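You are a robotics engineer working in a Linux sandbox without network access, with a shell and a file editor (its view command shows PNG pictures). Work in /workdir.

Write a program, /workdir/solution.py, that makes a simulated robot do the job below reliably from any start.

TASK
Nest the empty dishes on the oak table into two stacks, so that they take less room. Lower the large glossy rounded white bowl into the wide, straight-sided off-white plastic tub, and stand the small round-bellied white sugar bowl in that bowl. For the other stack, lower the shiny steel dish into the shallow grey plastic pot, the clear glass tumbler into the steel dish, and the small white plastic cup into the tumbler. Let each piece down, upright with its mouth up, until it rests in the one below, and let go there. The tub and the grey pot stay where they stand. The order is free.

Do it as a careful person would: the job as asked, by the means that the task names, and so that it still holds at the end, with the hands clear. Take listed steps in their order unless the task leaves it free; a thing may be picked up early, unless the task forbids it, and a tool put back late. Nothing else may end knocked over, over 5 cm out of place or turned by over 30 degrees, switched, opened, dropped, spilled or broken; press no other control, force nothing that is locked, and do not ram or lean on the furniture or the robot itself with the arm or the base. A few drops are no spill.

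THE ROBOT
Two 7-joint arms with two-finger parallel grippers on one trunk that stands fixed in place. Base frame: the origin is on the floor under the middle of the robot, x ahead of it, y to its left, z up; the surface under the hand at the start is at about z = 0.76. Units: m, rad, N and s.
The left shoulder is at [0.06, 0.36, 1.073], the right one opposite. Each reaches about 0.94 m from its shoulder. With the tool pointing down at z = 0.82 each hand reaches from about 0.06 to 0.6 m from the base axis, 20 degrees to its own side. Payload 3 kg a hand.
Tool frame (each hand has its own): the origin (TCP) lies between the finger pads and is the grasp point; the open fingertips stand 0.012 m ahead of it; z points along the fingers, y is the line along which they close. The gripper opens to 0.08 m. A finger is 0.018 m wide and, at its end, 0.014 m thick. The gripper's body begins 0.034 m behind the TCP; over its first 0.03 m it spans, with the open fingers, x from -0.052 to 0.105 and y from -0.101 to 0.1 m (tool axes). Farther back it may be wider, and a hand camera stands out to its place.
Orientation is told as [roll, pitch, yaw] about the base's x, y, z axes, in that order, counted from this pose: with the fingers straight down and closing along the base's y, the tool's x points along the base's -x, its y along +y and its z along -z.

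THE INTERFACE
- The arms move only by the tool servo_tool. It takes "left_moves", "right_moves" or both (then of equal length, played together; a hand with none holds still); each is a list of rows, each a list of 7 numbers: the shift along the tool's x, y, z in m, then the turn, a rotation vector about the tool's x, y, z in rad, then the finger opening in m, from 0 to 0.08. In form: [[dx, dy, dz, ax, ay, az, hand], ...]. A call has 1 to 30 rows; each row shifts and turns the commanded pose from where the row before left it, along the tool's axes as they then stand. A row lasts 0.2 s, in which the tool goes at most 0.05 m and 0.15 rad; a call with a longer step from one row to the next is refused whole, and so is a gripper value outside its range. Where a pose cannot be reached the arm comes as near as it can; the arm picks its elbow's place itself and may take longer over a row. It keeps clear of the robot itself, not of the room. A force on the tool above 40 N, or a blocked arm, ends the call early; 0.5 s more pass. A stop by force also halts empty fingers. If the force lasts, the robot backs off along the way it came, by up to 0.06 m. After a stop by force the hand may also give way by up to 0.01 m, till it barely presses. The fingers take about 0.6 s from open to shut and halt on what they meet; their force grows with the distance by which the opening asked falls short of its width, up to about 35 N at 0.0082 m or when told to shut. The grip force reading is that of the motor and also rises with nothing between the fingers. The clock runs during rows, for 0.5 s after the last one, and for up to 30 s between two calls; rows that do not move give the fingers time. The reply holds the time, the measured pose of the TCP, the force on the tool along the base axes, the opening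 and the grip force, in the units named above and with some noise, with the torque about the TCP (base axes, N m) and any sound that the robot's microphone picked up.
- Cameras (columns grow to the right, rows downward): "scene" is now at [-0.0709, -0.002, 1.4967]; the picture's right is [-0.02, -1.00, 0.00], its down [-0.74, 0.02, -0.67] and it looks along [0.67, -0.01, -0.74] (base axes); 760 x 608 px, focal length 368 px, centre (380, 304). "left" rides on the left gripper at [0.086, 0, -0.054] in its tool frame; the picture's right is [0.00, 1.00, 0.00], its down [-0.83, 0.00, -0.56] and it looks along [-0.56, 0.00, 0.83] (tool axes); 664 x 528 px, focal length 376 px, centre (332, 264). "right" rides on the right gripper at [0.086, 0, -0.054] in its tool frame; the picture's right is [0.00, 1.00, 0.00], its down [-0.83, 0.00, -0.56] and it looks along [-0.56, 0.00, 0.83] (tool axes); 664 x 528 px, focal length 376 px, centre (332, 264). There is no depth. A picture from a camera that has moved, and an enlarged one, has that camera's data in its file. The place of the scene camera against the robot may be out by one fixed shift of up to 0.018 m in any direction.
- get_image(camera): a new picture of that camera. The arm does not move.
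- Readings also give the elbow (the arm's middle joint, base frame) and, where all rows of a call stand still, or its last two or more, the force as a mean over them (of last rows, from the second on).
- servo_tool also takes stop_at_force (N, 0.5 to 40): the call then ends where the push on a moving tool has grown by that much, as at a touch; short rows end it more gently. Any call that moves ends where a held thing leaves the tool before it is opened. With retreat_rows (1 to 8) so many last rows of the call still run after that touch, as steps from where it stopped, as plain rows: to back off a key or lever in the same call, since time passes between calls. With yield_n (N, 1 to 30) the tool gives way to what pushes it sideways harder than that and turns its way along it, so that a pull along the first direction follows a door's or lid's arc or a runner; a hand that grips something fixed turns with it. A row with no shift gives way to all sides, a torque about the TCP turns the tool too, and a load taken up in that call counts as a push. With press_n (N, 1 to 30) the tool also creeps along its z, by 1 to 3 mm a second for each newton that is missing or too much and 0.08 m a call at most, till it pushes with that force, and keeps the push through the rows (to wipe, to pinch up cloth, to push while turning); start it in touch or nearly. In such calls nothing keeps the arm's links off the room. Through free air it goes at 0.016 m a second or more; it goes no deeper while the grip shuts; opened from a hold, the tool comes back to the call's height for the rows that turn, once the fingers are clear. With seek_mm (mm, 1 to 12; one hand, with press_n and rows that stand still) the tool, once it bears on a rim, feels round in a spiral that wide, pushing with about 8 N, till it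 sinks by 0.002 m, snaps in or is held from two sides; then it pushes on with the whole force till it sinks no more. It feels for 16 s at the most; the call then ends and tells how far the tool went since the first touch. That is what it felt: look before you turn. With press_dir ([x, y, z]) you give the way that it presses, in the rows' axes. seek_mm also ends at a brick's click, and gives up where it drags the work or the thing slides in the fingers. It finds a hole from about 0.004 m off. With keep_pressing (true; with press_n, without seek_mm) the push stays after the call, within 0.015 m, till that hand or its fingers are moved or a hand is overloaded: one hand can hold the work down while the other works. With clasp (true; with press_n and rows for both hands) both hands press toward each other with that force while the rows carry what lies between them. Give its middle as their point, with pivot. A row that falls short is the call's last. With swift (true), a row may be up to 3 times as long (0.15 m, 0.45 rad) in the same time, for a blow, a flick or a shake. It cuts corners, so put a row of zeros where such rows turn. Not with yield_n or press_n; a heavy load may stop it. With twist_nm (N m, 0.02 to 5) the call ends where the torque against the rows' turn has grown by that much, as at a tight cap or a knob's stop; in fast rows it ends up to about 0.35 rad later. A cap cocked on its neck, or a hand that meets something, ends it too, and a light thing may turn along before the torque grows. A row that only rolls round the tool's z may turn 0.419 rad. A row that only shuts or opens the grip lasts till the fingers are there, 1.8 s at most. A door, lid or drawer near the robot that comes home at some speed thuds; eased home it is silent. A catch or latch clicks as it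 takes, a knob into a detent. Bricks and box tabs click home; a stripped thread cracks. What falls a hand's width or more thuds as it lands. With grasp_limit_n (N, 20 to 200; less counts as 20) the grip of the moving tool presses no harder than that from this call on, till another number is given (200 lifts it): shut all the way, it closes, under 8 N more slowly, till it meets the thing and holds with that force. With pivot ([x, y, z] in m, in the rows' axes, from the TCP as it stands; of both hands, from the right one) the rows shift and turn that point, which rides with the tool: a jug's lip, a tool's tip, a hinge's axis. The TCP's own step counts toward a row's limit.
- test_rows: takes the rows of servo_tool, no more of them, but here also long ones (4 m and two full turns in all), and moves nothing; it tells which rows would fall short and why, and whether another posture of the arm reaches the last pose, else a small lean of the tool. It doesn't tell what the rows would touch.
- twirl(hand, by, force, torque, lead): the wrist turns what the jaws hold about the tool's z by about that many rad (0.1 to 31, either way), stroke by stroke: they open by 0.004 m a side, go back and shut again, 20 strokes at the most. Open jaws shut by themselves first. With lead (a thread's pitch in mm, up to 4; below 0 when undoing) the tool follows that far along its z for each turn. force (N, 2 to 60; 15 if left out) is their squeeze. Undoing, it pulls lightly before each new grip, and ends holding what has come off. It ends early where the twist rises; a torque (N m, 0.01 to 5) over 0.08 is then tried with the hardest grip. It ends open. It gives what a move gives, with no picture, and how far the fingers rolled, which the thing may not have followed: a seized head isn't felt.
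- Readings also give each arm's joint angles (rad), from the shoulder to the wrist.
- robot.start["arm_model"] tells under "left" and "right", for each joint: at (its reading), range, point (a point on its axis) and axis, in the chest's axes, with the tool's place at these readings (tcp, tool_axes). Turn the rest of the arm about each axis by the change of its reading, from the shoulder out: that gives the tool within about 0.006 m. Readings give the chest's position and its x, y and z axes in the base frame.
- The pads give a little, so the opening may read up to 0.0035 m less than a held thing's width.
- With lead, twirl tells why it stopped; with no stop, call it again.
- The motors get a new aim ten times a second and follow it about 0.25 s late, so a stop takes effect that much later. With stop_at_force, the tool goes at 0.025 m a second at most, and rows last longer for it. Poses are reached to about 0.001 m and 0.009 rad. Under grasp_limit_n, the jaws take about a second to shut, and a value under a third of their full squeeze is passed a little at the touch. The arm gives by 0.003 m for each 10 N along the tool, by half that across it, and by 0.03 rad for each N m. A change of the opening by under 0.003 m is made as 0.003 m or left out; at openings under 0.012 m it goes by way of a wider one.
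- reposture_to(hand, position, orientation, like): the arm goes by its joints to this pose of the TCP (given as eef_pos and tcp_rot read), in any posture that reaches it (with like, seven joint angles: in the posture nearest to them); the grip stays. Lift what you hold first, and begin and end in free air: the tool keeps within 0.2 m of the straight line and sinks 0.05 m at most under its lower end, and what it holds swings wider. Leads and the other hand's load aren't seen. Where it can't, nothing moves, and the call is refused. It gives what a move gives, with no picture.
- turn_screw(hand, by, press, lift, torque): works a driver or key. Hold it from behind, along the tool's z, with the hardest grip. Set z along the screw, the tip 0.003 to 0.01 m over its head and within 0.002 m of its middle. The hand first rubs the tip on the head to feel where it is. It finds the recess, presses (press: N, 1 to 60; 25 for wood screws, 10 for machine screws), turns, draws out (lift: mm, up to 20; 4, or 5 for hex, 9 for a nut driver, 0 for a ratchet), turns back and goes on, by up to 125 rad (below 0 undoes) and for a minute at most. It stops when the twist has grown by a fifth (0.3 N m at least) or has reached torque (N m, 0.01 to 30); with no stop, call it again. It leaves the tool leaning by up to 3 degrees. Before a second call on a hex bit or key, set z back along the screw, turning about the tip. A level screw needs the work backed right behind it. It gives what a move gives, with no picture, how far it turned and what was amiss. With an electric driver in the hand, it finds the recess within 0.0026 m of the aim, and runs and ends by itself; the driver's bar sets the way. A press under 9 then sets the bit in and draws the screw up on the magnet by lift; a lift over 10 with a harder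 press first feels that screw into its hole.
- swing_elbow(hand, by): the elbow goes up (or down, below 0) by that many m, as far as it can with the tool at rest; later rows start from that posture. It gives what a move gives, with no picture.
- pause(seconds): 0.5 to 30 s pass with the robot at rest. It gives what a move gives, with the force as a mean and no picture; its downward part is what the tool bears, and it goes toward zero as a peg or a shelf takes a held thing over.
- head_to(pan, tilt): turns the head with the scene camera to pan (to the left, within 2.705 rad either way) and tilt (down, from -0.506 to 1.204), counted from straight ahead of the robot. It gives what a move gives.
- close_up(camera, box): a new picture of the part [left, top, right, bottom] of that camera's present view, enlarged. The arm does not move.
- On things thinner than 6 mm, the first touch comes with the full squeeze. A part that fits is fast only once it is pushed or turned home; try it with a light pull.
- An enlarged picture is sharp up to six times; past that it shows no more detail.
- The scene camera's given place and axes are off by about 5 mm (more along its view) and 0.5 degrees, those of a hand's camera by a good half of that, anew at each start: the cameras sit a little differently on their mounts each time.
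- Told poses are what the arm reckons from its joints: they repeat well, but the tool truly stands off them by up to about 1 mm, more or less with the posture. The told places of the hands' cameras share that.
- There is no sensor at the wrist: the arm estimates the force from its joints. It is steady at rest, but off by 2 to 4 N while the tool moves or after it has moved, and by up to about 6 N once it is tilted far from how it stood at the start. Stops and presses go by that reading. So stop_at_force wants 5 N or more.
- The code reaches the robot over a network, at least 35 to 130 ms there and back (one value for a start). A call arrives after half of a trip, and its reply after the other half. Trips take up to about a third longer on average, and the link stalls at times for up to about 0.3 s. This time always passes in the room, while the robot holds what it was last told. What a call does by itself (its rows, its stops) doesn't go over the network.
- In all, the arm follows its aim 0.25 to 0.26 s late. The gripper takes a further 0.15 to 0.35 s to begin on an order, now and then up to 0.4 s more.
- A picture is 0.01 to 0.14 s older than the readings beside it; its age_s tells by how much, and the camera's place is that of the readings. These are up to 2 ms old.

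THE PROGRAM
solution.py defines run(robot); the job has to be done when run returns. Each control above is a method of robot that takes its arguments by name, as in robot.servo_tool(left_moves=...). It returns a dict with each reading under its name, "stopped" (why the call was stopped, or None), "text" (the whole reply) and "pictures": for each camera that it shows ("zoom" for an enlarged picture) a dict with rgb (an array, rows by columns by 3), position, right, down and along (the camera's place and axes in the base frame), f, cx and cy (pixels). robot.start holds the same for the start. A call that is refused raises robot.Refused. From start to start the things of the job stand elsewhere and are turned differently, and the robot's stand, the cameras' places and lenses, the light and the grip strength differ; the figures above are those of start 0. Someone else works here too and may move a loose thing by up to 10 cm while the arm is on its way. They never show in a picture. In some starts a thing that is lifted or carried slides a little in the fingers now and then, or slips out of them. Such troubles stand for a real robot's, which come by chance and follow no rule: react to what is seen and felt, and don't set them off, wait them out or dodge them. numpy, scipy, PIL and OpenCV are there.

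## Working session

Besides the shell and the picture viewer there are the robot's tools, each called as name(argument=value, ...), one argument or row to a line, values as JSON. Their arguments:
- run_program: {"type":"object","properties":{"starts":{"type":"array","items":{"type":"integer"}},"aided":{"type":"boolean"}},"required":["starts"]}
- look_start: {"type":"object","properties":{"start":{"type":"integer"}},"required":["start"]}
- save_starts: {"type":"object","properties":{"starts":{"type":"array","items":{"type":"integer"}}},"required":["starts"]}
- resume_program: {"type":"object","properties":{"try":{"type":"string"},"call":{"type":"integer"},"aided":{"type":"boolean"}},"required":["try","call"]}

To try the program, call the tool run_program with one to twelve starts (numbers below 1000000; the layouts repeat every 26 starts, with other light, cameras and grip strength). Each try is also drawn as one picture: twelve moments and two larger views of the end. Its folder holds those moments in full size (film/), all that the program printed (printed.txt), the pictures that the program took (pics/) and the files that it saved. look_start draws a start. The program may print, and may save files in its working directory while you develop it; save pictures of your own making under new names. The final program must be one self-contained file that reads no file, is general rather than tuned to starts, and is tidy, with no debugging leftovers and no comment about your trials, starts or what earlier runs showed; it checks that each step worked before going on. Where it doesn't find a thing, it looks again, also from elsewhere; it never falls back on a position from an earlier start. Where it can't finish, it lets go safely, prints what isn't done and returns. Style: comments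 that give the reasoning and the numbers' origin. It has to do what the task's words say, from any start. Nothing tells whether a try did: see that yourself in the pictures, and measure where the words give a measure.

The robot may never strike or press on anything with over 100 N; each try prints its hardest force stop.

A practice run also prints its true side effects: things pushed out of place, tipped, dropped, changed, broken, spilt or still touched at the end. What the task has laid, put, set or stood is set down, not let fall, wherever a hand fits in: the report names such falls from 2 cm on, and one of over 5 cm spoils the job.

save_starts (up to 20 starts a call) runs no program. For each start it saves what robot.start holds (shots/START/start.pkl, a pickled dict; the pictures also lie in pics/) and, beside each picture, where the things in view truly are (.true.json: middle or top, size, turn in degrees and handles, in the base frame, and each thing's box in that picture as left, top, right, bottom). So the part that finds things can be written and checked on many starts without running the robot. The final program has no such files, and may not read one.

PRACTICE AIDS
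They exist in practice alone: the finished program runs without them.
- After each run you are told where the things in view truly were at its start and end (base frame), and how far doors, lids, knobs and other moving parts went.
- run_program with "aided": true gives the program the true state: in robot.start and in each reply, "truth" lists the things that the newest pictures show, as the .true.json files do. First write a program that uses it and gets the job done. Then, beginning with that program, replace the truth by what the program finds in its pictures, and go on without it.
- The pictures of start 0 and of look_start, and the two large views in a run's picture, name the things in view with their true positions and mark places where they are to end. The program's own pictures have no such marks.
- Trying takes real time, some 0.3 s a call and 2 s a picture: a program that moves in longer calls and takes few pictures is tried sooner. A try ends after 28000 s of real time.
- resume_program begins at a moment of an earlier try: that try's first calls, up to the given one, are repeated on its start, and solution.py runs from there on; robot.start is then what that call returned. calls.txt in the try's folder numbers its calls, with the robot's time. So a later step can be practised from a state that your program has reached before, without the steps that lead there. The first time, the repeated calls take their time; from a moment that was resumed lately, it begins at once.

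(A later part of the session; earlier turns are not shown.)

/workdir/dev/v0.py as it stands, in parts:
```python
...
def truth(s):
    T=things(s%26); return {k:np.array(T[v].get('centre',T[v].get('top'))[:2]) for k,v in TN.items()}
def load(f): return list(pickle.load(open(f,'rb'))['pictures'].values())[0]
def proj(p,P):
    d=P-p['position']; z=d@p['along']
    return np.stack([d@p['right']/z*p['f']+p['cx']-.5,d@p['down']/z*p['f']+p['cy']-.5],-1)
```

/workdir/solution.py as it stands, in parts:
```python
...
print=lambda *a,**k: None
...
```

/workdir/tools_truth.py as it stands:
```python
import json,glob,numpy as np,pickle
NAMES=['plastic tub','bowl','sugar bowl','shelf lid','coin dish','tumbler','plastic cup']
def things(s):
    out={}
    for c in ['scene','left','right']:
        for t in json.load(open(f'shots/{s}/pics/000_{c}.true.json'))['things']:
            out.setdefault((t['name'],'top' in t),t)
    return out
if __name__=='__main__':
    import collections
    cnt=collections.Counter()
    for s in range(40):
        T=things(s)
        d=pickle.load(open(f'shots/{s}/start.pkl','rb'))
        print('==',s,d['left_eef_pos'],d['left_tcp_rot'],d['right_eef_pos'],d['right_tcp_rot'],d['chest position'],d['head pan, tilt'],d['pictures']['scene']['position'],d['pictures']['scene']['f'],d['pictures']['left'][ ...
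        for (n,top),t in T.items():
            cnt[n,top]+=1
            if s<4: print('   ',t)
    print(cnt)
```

View /workdir/pics/a.png

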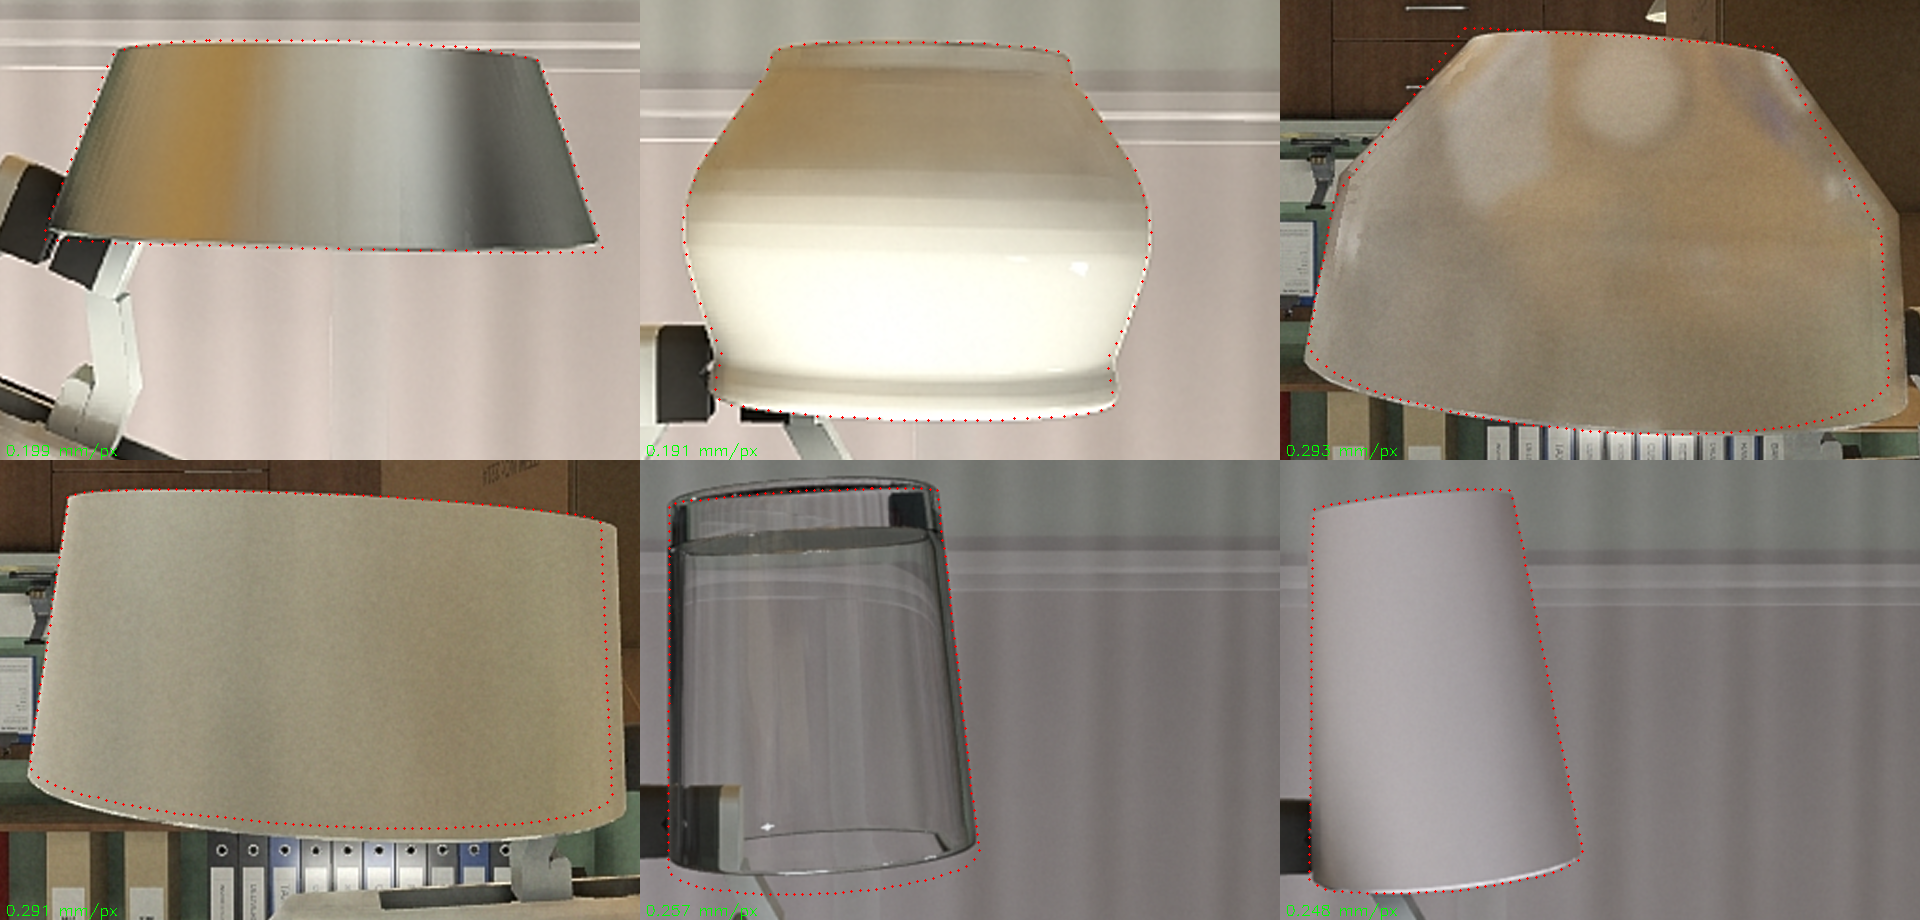

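```bash
cd /workdir
cat > dev/p1_head.py <<'E'
"""Nest the dishes on the oak table into two stacks."""
from dataclasses import dataclass

import cv2
import numpy as np
from scipy.ndimage import map_coordinates
from scipy.optimize import least_squares, linear_sum_assignment
from scipy.spatial.transform import Rotation

TABLE = 0.76
UP = np.array([0.0, 0.0, 1.0])
SIDE = {"left": 1.0, "right": -1.0}


@dataclass(frozen=True)
class Dish:
    """A round dish; all sizes are measured on the dishes themselves."""
    name: str
    wall: tuple      # (radius, height) of the outer wall, from the foot to the rim
    mouth: float     # inner radius at the rim
    seat: float = 0.0     # height of its foot over the foot of the dish it rests in
    hold: float = 0.0     # finger opening at which it is held

    @property
    def rim(self):
        return self.wall[-1][0]

    @property
    def height(self):
        return self.wall[-1][1]

    @property
    def radius(self):
        return max(r for r, _ in self.wall)


TUB = Dish("tub", ((0.0755, 0), (0.0828, 0.075)), 0.0798)
BOWL = Dish("bowl", ((0.0435, 0), (0.048, 0.007), (0.0775, 0.045), (0.0835, 0.09)), 0.080, 0.015, 0.004)
SUGAR = Dish("sugar bowl", ((0.028, 0), (0.029, 0.005), (0.0415, 0.022), (0.0445, 0.033), (0.042, 0.045),
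                            (0.037, 0.057), (0.0388, 0.065)), 0.0353, 0.004, 0.040)
POT = Dish("grey pot", ((0.058, 0), (0.0597, 0.04)), 0.057)
STEEL = Dish("steel dish", ((0.0425, 0), (0.0548, 0.036)), 0.0533, 0.004, 0.068)
TUMBLER = Dish("tumbler", ((0.034, 0), (0.0398, 0.092)), 0.0375, 0.004, 0.044)
CUP = Dish("cup", ((0.0245, 0), (0.0338, 0.09)), 0.0315, 0.012, 0.030)
DISHES = (TUB, BOWL, SUGAR, POT, STEEL, TUMBLER, CUP)


def turn(vector):
    return Rotation.from_rotvec(vector).as_matrix()


def circle(count):
    angle = np.linspace(0, 2 * np.pi, count, endpoint=False)
    return np.column_stack([np.cos(angle), np.sin(angle), np.zeros(count)])


E
cat > dev/p2_vision.py <<'E'
# ---------------------------------------------------------------- seeing
# A dish's pose is [x, y, z, tilt about x, tilt about y] of the middle of its rim.

def standing(dish, xy, foot=TABLE):
    return np.array([xy[0], xy[1], foot + dish.height, 0.0, 0.0])


def lean_of(pose):
    pose = np.asarray(pose)
    return turn(np.concatenate([pose[..., 3:], np.zeros_like(pose[..., :1])], -1))


def edge_field(lab):
    """Edges as doubled-angle vectors, so that light-on-dark and dark-on-light count alike.

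    Each is scaled by the strongest edge nearby: a clean edge reads 1 in any light, grain reads 0.
    """
    smooth = cv2.GaussianBlur(lab, (0, 0), 0.7)
    gx, gy = (cv2.Sobel(smooth, cv2.CV_32F, *order, scale=1 / 8) for order in ((1, 0), (0, 1)))
    xx, yy, xy = (gx * gx).sum(-1), (gy * gy).sum(-1), (gx * gy).sum(-1)
    scale = cv2.dilate(xx + yy, np.ones((3, 3))) + 3.0 ** 2      # grain stays under 3 levels a pixel
    return np.dstack([(xx - yy) / scale, 2 * xy / scale])


def sample(image, pixels):
    """Bilinear values of an image at pixels of any shape; zero outside it."""
    flat = np.clip(pixels, -5, 5000).reshape(-1, pixels.shape[-2], 2).astype(np.float32)
    return cv2.remap(image, flat, None, cv2.INTER_LINEAR).reshape(pixels.shape[:-1] + image.shape[2:])


class View:
    """One picture. `mount` is the camera's correction (shift, turn; in its own axes), shared by all its pictures."""

    def __init__(self, picture, mount, hidden=()):
        self.mount = mount
        self.told_place = np.array(picture["position"], float)
        self.told_axes = Rotation.from_matrix(np.column_stack(
            [picture["right"], picture["down"], picture["along"]])).as_matrix()
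        self.focal = picture["f"]
        self.centre = np.array([picture["cx"], picture["cy"]]) - 0.5      # pixel i has its middle at i + 0.5
        self.lab = cv2.cvtColor(np.ascontiguousarray(picture["rgb"]), cv2.COLOR_RGB2LAB).astype(np.float32)
        seen = np.ones(self.lab.shape[:2], np.uint8)
        for solid in hidden:
            cv2.fillConvexPoly(seen, self.hull(solid), 0)
        self.seen = cv2.erode(seen, np.ones((9, 9)), borderValue=0).astype(np.float32)
        sharp = edge_field(self.lab) * self.seen[..., None]
        self.fields = (cv2.GaussianBlur(sharp, (0, 0), 2.5), sharp)

    def frame(self, mount=None):
        mount = self.mount if mount is None else mount
        return self.told_place + self.told_axes @ mount[:3], self.told_axes @ turn(mount[3:])

    def project(self, points, mount=None):
        place, axes = self.frame(mount)
        local = (points - place) @ axes
        return local[..., :2] / np.maximum(local[..., 2:], 0.005) * self.focal + self.centre

    def hull(self, points):
        return cv2.convexHull(np.clip(self.project(points), -5000, 5000).round().astype(np.int32))

    def shown(self, dish, pose):
        """The share of a dish's rim that lies in the picture, clear of the hand."""
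        return sample(self.seen, self.project(pose[:3] + dish.rim * circle(48) @ lean_of(pose).T)).mean()

    def outline(self, dish, pose, body):
        """The dish's edges as this camera sees them: points and tangents in the plane of its rim."""
        around = circle(72)
        points = [around * dish.rim, around * dish.mouth]
        tangents = [np.cross(UP, around)] * 2
        eye = (self.frame()[0] - pose[:3]) @ lean_of(pose)
        if body and eye[2] > 0.02:
            # Seen from the eye, each ring of the wall covers a circle in the rim's plane; the body is their hull.
            radii, heights = np.array(dish.wall).T
            shrink = eye[2] / (eye[2] + dish.height - heights)
            rings = np.outer(1 - shrink, eye * [1, 1, 0])[:, None] + (shrink * radii)[:, None, None] * around
            hull = rings[(rings * around).sum(-1).argmax(0), np.arange(len(around))]
            hull = np.vstack([hull, hull[:1]])
            way = np.r_[0, np.linalg.norm(np.diff(hull, axis=0), axis=1).cumsum()]
            even = np.arange(0, way[-1], 2 * np.pi * dish.rim / len(around))
            hull = np.column_stack([np.interp(even, way, column) for column in hull.T])
            along = np.roll(hull, -1, 0) - np.roll(hull, 1, 0)
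            apart = np.linalg.norm(hull, axis=1) > dish.rim + 0.003
            points.append(hull[apart])
            tangents.append((along / np.linalg.norm(along, axis=1)[:, None])[apart])
        return np.vstack(points), np.vstack(tangents)

    def agreement(self, dish, poses, body, sharp=True):
        """For each pose and edge point: how well the picture has an edge there that runs the same way."""
        points, tangents = self.outline(dish, poses.mean(0), body)
        leans = lean_of(poses).transpose(0, 2, 1)
        pixels = self.project(poses[:, None, :3] + points @ leans)
        way = self.project(poses[0, :3] + (points + 1e-3 * tangents) @ leans[0]) - pixels[0]
        angle = 2 * np.arctan2(way[:, 0], -way[:, 1])
        field = sample(self.fields[sharp], pixels)
        return field[..., 0] * np.cos(angle) + field[..., 1] * np.sin(angle), sample(self.seen, pixels[0])

    def rim_map(self, dish, height, xs, ys):
        """Evidence for the dish's rim around each (x, y) of a grid at that height, and the share of it in view."""
        step = xs[1] - xs[0]
        pad = int(dish.rim / step) + 4
        grow = np.arange(-pad, pad + 1) * step
        gx, gy = np.meshgrid(np.r_[xs[0] + grow[:pad], xs, xs[-1] + grow[-pad:]],
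                             np.r_[ys[0] + grow[:pad], ys, ys[-1] + grow[-pad:]])
        pixels = self.project(np.dstack([gx, gy, np.full_like(gx, height)]))
        seen = cv2.erode(sample(self.seen, pixels), np.ones((3, 3)))
        field = edge_field(sample(cv2.GaussianBlur(self.lab, (0, 0), 0.8), pixels)) * seen[..., None]
        kx, ky = np.meshgrid(grow, grow)
        ring = np.exp(-0.5 * ((np.hypot(kx, ky) - (dish.rim + dish.mouth) / 2) / 0.0025) ** 2)
        ring /= ring.sum()
        angle = 2 * np.arctan2(ky, kx)
        evidence = (cv2.filter2D(field[..., 0], -1, ring * np.cos(angle))
                    + cv2.filter2D(field[..., 1], -1, ring * np.sin(angle)))
        return evidence[pad:-pad, pad:-pad], cv2.filter2D(seen, -1, ring)[pad:-pad, pad:-pad]


def fit(views, dish, pose, spread, body=True):
    """The pose near `pose` whose edges fit the pictures best; `spread` is how far each number may be off.

    A shrinking random search, on blurred edges first, as edges give no slope from afar.
    """
    random = np.random.default_rng(0)
    spread = np.array(spread, float)
    for stage in range(12):
        poses = pose + spread * random.standard_normal((120, 5))
        poses[0] = pose
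        score = sum(view.agreement(dish, poses, body, stage >= 3)[0].sum(1) for view in views)
        best = poses[np.argsort(score)[-12:]]
        pose, spread = best.mean(0), 0.35 * spread + 0.65 * best.std(0)
    return pose


def support(views, dish, pose, body=True):
    """The share of the dish's visible edges that the pictures bear out (0 for clutter, towards 1 for the dish)."""
    found = seen = 0.0
    for view in views:
        agreement, visible = view.agreement(dish, pose[None], body)
        found, seen = found + agreement.sum(), seen + visible.sum()
    return found / max(seen, 60.0)


def rim_peaks(views, dish, height, xs, ys, count):
    """The likeliest places of the dish's rim on a grid, best first."""
    evidence, shown = np.sum([view.rim_map(dish, height, xs, ys) for view in views], axis=0)
    score = evidence / (shown + 0.4)      # a glimpse of a rim counts less than a full view
    gx, gy = np.meshgrid(xs, ys)
    peaks = []
    for _ in range(count):
        best = np.unravel_index(score.argmax(), score.shape)
        peaks.append(np.array([gx[best], gy[best], height, 0.0, 0.0]))
        score[np.hypot(gx - gx[best], gy - gy[best]) < 0.02] = -1
    return peaks


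def grid_about(xy, reach):
    steps = np.arange(-reach, reach + 1e-6, 0.002)
    return xy[0] + steps, xy[1] + steps


def sightings(views, dish, pose, slack):
    """The dish fitted in each view by itself, so that a camera's own error doesn't count against it."""
    found = []
    for view in views:
        shown = view.shown(dish, pose)
        if shown > 0.5:
            own = fit([view], dish, pose, [slack, slack, slack, 0, 0])
            if np.linalg.norm(own[:3] - pose[:3]) < 4 * slack:
                found.append((view, own, support([view], dish, own), shown))
            else:
                found.append((view, pose, 0.0, shown))
    return found


def calibrate(mounts, seen):
    """Corrects the cameras' mounts so that all sightings agree; returns the dishes' places that go with it.

    `seen` maps each dish to its first guess and its sightings. The rims' heights are known, and the hands
    look from several sides, so a camera's offset shows as a disagreement that turns with the hand.
    """
    names = list(mounts)
    doubt = np.array([MOUNT_DOUBT[name] for name in names])

    def errors(values):
        trial = dict(zip(names, values[:doubt.size].reshape(doubt.shape) * doubt))
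        rows = [values[:doubt.size]]
        for (guess, found), shift in zip(seen.values(), values[doubt.size:].reshape(-1, 2)):
            middle = guess[:3] + np.r_[shift * 0.001, 0]
            for view, own, *_ in found:
                name = next(name for name in names if mounts[name] is view.mount)
                rows.append((view.project(middle, trial[name]) - view.project(own[:3])) / 0.5)   # fits hold to 0.5 px
        return np.concatenate(rows)

    first = np.r_[(np.array([mounts[name] for name in names]) / doubt).ravel(), np.zeros(2 * len(seen))]
    values = least_squares(errors, first, loss="soft_l1", f_scale=1.5).x
    for name, mount in zip(names, values[:doubt.size].reshape(doubt.shape) * doubt):
        mounts[name][:] = mount
    return {dish: guess + np.r_[shift * 0.001, 0, 0, 0]
            for (dish, (guess, _)), shift in zip(seen.items(), values[doubt.size:].reshape(-1, 2))}


# How far each camera may be off (shift along its right, down and view; turn about them), from the robot's data.
MOUNT_DOUBT = {"scene": [0.011, 0.011, 0.014, 0.009, 0.009, 0.009],
               "left": [0.003, 0.003, 0.005, 0.005, 0.005, 0.005],
               "right": [0.003, 0.003, 0.005, 0.005, 0.005, 0.005]}


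def finger_solids(place, axes, opening):
    """Both fingers as convex point sets: 0.014 m thick at the pad, cranked 0.013 m outward towards the palm."""
    section = ((0, 0.012), (0.014, 0.012), (0, -0.006), (0.027, -0.026), (0.027, -0.04), (0.008, -0.04))
    return [place + np.array([[x, side * (opening / 2 + y), z] for y, z in section for x in (-0.012, 0.012)]) @ axes.T
            for side in (-1, 1)]


E
cat > dev/tv.py <<'E'
import sys,time; sys.path.insert(0,'/workdir/dev')
import v0, glob, pickle
exec(open('/workdir/dev/p1_head.py').read()+open('/workdir/dev/p2_vision.py').read())
KEY=dict(zip(DISHES,['tub','bowl','sugar','pot','dish','tumbler','cup']))
def tool_of(p):
    A=np.column_stack([p['right'],p['down'],p['along']]); Ct=np.column_stack([[0,1,0],[-.827,0,-.562],[-.562,0,.827]])
    R=A@Ct.T; return p['position']-R@[0.086,0,-0.054],R
def survey(run):
    mounts={k:np.zeros(6) for k in MOUNT_DOUBT}; hv=[]
    for h in SIDE:
        for i in range(3):
            p=v0.load(f'{run}/{h}{i}.pkl'); hv.append(View(p,mounts[h],finger_solids(*tool_of(p),0.08)))
    return mounts,hv,View(v0.load(f'{run}/zoom.pkl'),mounts['scene'])
RUNS=[r for r in sorted(glob.glob('/workdir/runs/00[78]*')) if '114' not in r]
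E
cat > t5.py <<'E'
exec(open('dev/tv.py').read())
xs,ys=np.arange(0.15,1.02,0.002),np.arange(-0.62,0.6,0.002)
for run in RUNS:
    s=int(run.split('start')[1]); T=v0.truth(s); t0=time.process_time()
    mounts,hv,sv=survey(run); seen={}; line=[]
    for d in DISHES:
        out=[]
        for pk in rim_peaks(hv,d,TABLE+d.height,xs,ys,3):
            f=sightings(hv,d,pk,0.004); sc=sum(x[2]*x[3] for x in f)/(sum(x[3] for x in f)+0.3)
            who=[KEY[e] for e in DISHES if np.linalg.norm(T[KEY[e]]-pk[:2])<0.015]
            out.append('%s %.2f/%d'%(who[0][:3] if who else '-',sc,len(f)))
            if who==[KEY[d]]:
                pk2=rim_peaks([sv],d,pk[2],*grid_about(pk,0.04),1)[0]
                seen[d]=(pk,f+sightings([sv],d,pk2,0.004))
        line.append(KEY[d][:3]+':['+', '.join(out)+']')
    t1=time.process_time()
    P=calibrate(mounts,seen); e1=[np.linalg.norm(P[d][:2]-T[KEY[d]])*1e3 for d in P]
    P=calibrate(mounts,{d:(P[d],sightings(hv+[sv],d,P[d],0.0015)) for d in P}); e2=[np.linalg.norm(P[d][:2]-T[KEY[d]])*1e3 for d in P]
    print(s,' '.join(line)); print('    err',np.round(e1,1),np.round(e2,1),'t %.1f %.1f'%(t1-t0,time.process_time()-t1),{k:np.round(v*1e3).astype(int).tolist() for k,v in mounts.items()})
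E
python3 t5.py
```

```text
104 tub:[tub 0.48/2, bow 0.19/4, bow 0.27/4] bow:[bow 0.46/4, tub 0.15/2, - 0.15/2] sug:[sug 0.64/4, - 0.20/2, - 0.11/3] pot:[pot 0.39/6, tub 0.31/2, dis 0.37/2] dis:[dis 0.49/3, pot 0.45/6, tub 0.29/2] tum:[tum 0.55/2, - 0.20/2, cup 0.21/1] cup:[cup 0.32/1, - 0.33/3, - 0.17/2]
    err [3.  1.3 0.9 0.9 2.4 1.8 2.5] [1.7 1.3 1.  0.8 2.8 1.8 1.9] t 4.7 0.9 {'scene': [-5, -2, -4, -13, 1, -11], 'left': [0, -1, 2, 1, -1, -3], 'right': [0, -2, -4, -2, 4, -5]}
111 tub:[tub 0.47/1, bow 0.51/4, - 0.00/2] bow:[bow 0.57/4, - 0.26/1, - 0.22/4] sug:[sug 0.70/5, cup 0.27/3, tum 0.26/2] pot:[pot 0.47/6, - 0.26/3, sug 0.17/5] dis:[dis 0.53/5, pot 0.41/6, sug 0.38/5] tum:[tum 0.52/2, - 0.22/5, cup 0.16/3] cup:[cup 0.52/3, - 0.35/3, - 0.26/5]
    err [1.7 1.  1.8 1.3 1.1 1.4 1.6] [1.8 0.5 1.8 1.4 1.2 1.5 1.7] t 4.6 1.0 {'scene': [7, 2, 9, -5, 0, 1], 'left': [2, 4, -2, -1, -1, -1], 'right': [1, 1, -10, 6, -1, -9]}
112 tub:[- 0.26/1, tub 0.40/1, bow 0.41/6] bow:[bow 0.54/6, - 0.25/1, - 0.00/1] sug:[sug 0.68/5, cup 0.18/4, - 0.28/3] pot:[pot 0.24/5, - 0.28/5, - 0.33/2] dis:[pot 0.46/5, - 0.15/5, dis 0.46/3] tum:[tum 0.55/2, - 0.19/3, - 0.00/0] cup:[cup 0.48/4, - 0.33/3, tum 0.24/2]
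    err [1.9 1.2 0.8 1.6 1.7 1.  0.7] [1.3 1.  0.5 1.7 1.8 1.1 0.8] t 4.4 0.9 {'scene': [4, 6, 12, -5, -8, -6], 'left': [1, 5, -1, 8, -7, -1], 'right': [-5, 4, -1, 6, 1, 0]}
121 tub:[tub 0.47/1, bow 0.33/5, - 0.16/2] bow:[bow 0.56/5, tub 0.36/1, - 0.15/2] sug:[sug 0.69/3, pot 0.32/2, cup 0.17/6] pot:[pot 0.43/2, sug 0.30/4, dis 0.25/4] dis:[dis 0.45/4, pot 0.44/2, sug 0.24/4] tum:[tum 0.47/3, - 0.26/3, pot 0.15/2] cup:[cup 0.53/6, - 0.33/3, - 0.37/3]
    err [0.8 0.6 0.9 2.8 2.4 2.6 1.7] [0.9 0.3 0.6 2.1 2.1 2.3 1.4] t 4.2 0.8 {'scene': [0, -35, -2, -41, 3, -26], 'left': [2, 4, -2, 10, 0, -6], 'right': [0, 1, 0, -1, 3, 2]}
124 tub:[tub 0.42/1, bow 0.50/4, - 0.14/2] bow:[bow 0.54/4, tub 0.29/1, - 0.27/2] sug:[sug 0.67/5, - 0.22/3, - 0.21/4] pot:[pot 0.36/6, tub 0.34/2, - 0.22/6] dis:[pot 0.45/6, sug 0.27/5, dis 0.48/4] tum:[tum 0.58/4, - 0.19/1, - 0.24/5] cup:[cup 0.48/3, - 0.36/3, - 0.21/2]
    err [2.  0.3 0.7 0.9 1.2 0.9 0.6] [3.  0.7 1.  0.9 0.6 1.  0.5] t 4.2 1.0 {'scene': [-5, -1, 8, 0, -5, 4], 'left': [0, 1, 7, -4, -3, 2], 'right': [-2, -1, -8, 2, 8, 4]}
125 tub:[tub 0.41/1, - 0.26/1, - 0.00/1] bow:[bow 0.54/5, - 0.36/1, - 0.27/1] sug:[sug 0.60/2, - 0.28/3, - 0.18/2] pot:[pot 0.49/6, - 0.31/3, - 0.31/2] dis:[pot 0.43/6, sug 0.42/3, - 0.25/6] tum:[tum 0.48/2, - 0.34/2, - 0.20/2] cup:[cup 0.48/2, sug 0.36/2, - 0.36/3]
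    err [2.6 1.4 0.9 1.1 0.7 0.6] [1.6 1.1 0.6 1.5 0.4 0.9] t 4.0 0.7 {'scene': [9, 5, 5, -8, 0, -2], 'left': [1, -2, -1, 7, -4, 2], 'right': [0, 2, -1, 3, -9, 2]}
126 tub:[tub 0.50/2, bow 0.39/5, - 0.13/2] bow:[bow 0.51/5, - 0.14/2, tub 0.48/2] sug:[sug 0.66/5, cup 0.29/2, - 0.19/3] pot:[pot 0.38/5, dis 0.32/3, tub 0.30/2] dis:[pot 0.49/5, dis 0.46/3, - 0.21/5] tum:[tum 0.57/4, - 0.23/2, - 0.10/4] cup:[cup 0.46/2, - 0.36/6, - 0.19/2]
    err [1.  0.6 0.5 2.2 0.2 0.2 0.9] [0.9 0.9 0.7 1.7 0.3 0.6 1.8] t 4.2 0.9 {'scene': [2, 8, 5, 3, -1, 1], 'left': [5, 0, -4, 3, -12, 1], 'right': [-1, 3, 0, 2, 1, 1]}
128 tub:[tub 0.45/1, bow 0.48/4, - 0.00/1] bow:[bow 0.55/4, - 0.26/1, - 0.00/1] sug:[sug 0.68/3, - 0.20/2, - 0.19/1] pot:[pot 0.42/6, - 0.30/1, tub 0.27/1] dis:[pot 0.40/6, dis 0.48/4, sug 0.24/4] tum:[tum 0.48/2, - 0.18/1, - 0.24/1] cup:[cup 0.51/4, - 0.34/3, - 0.40/2]
    err [3.4 1.8 2.1 0.3 1.6 2.9 2.1] [2.7 1.4 1.6 0.2 1.5 2.9 2. ] t 4.1 1.0 {'scene': [-1, 8, 10, 0, -2, -9], 'left': [-1, 1, 0, -1, 4, -4], 'right': [0, 5, -4, 1, 3, -5]}
```

```bash
cd /workdir; cat >> dev/tv.py <<'E'
def crop(view,d,pose,size=240,body=True,draw=True):
    pts,_=view.outline(d,pose,body); uv=view.project(pose[:3]+pts@lean_of(pose).T)
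    c=(uv.min(0)+uv.max(0))/2; w=(uv.max(0)-uv.min(0)).max()*1.2; k=size/w
    rgb=cv2.cvtColor(np.clip(view.lab,0,255).astype(np.uint8),cv2.COLOR_LAB2BGR)
    im=cv2.warpAffine(rgb,np.array([[k,0,size/2-k*c[0]],[0,k,size/2-k*c[1]]]),(size,size),flags=cv2.INTER_CUBIC)
    if draw:
        ag,_=view.agreement(d,pose[None],body)
        for q,a in list(zip(uv,ag[0]))[::2]:
            x,y=np.round((q-c)*k+size/2).astype(int)
            if 0<=x<size-1 and 0<=y<size-1: im[y:y+2,x:x+2]=(0,255,0) if a>0.4 else (0,0,255)
    return im
def grid(tiles,cols,out):
    while len(tiles)%cols: tiles.append(tiles[0]*0)
    cv2.imwrite(out,np.vstack([np.hstack(tiles[i:i+cols]) for i in range(0,len(tiles),cols)]))
E
cat > t6.py <<'E'
exec(open('dev/tv.py').read())
tiles=[]
for d in (TUB,BOWL,POT,STEEL,CUP):
  n=0
  for run in [RUNS[2],RUNS[3],RUNS[7]]:
    s=int(run.split('start')[1]); T=v0.truth(s); mounts,hv,sv=survey(run)
    pk=standing(d,T[KEY[d]]); pk2=rim_peaks([sv],d,pk[2],*grid_about(pk,0.04),1)[0]
    f=sightings(hv,d,pk,0.004)[:2]+sightings([sv],d,pk2,0.004)
    for v,own,sc,_ in f:
        if n<8: im=crop(v,d,own); cv2.putText(im,'%.2f %s'%(sc,np.round((own-pk)[:3]*1e3).astype(int)),(2,12),0,.4,(255,255,0)); tiles.append(im); n+=1
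  while n<8: tiles.append(tiles[0]*0); n+=1
grid(tiles,8,'pics/a.png')
E
python3 t6.py
```

```text
(no output)
```

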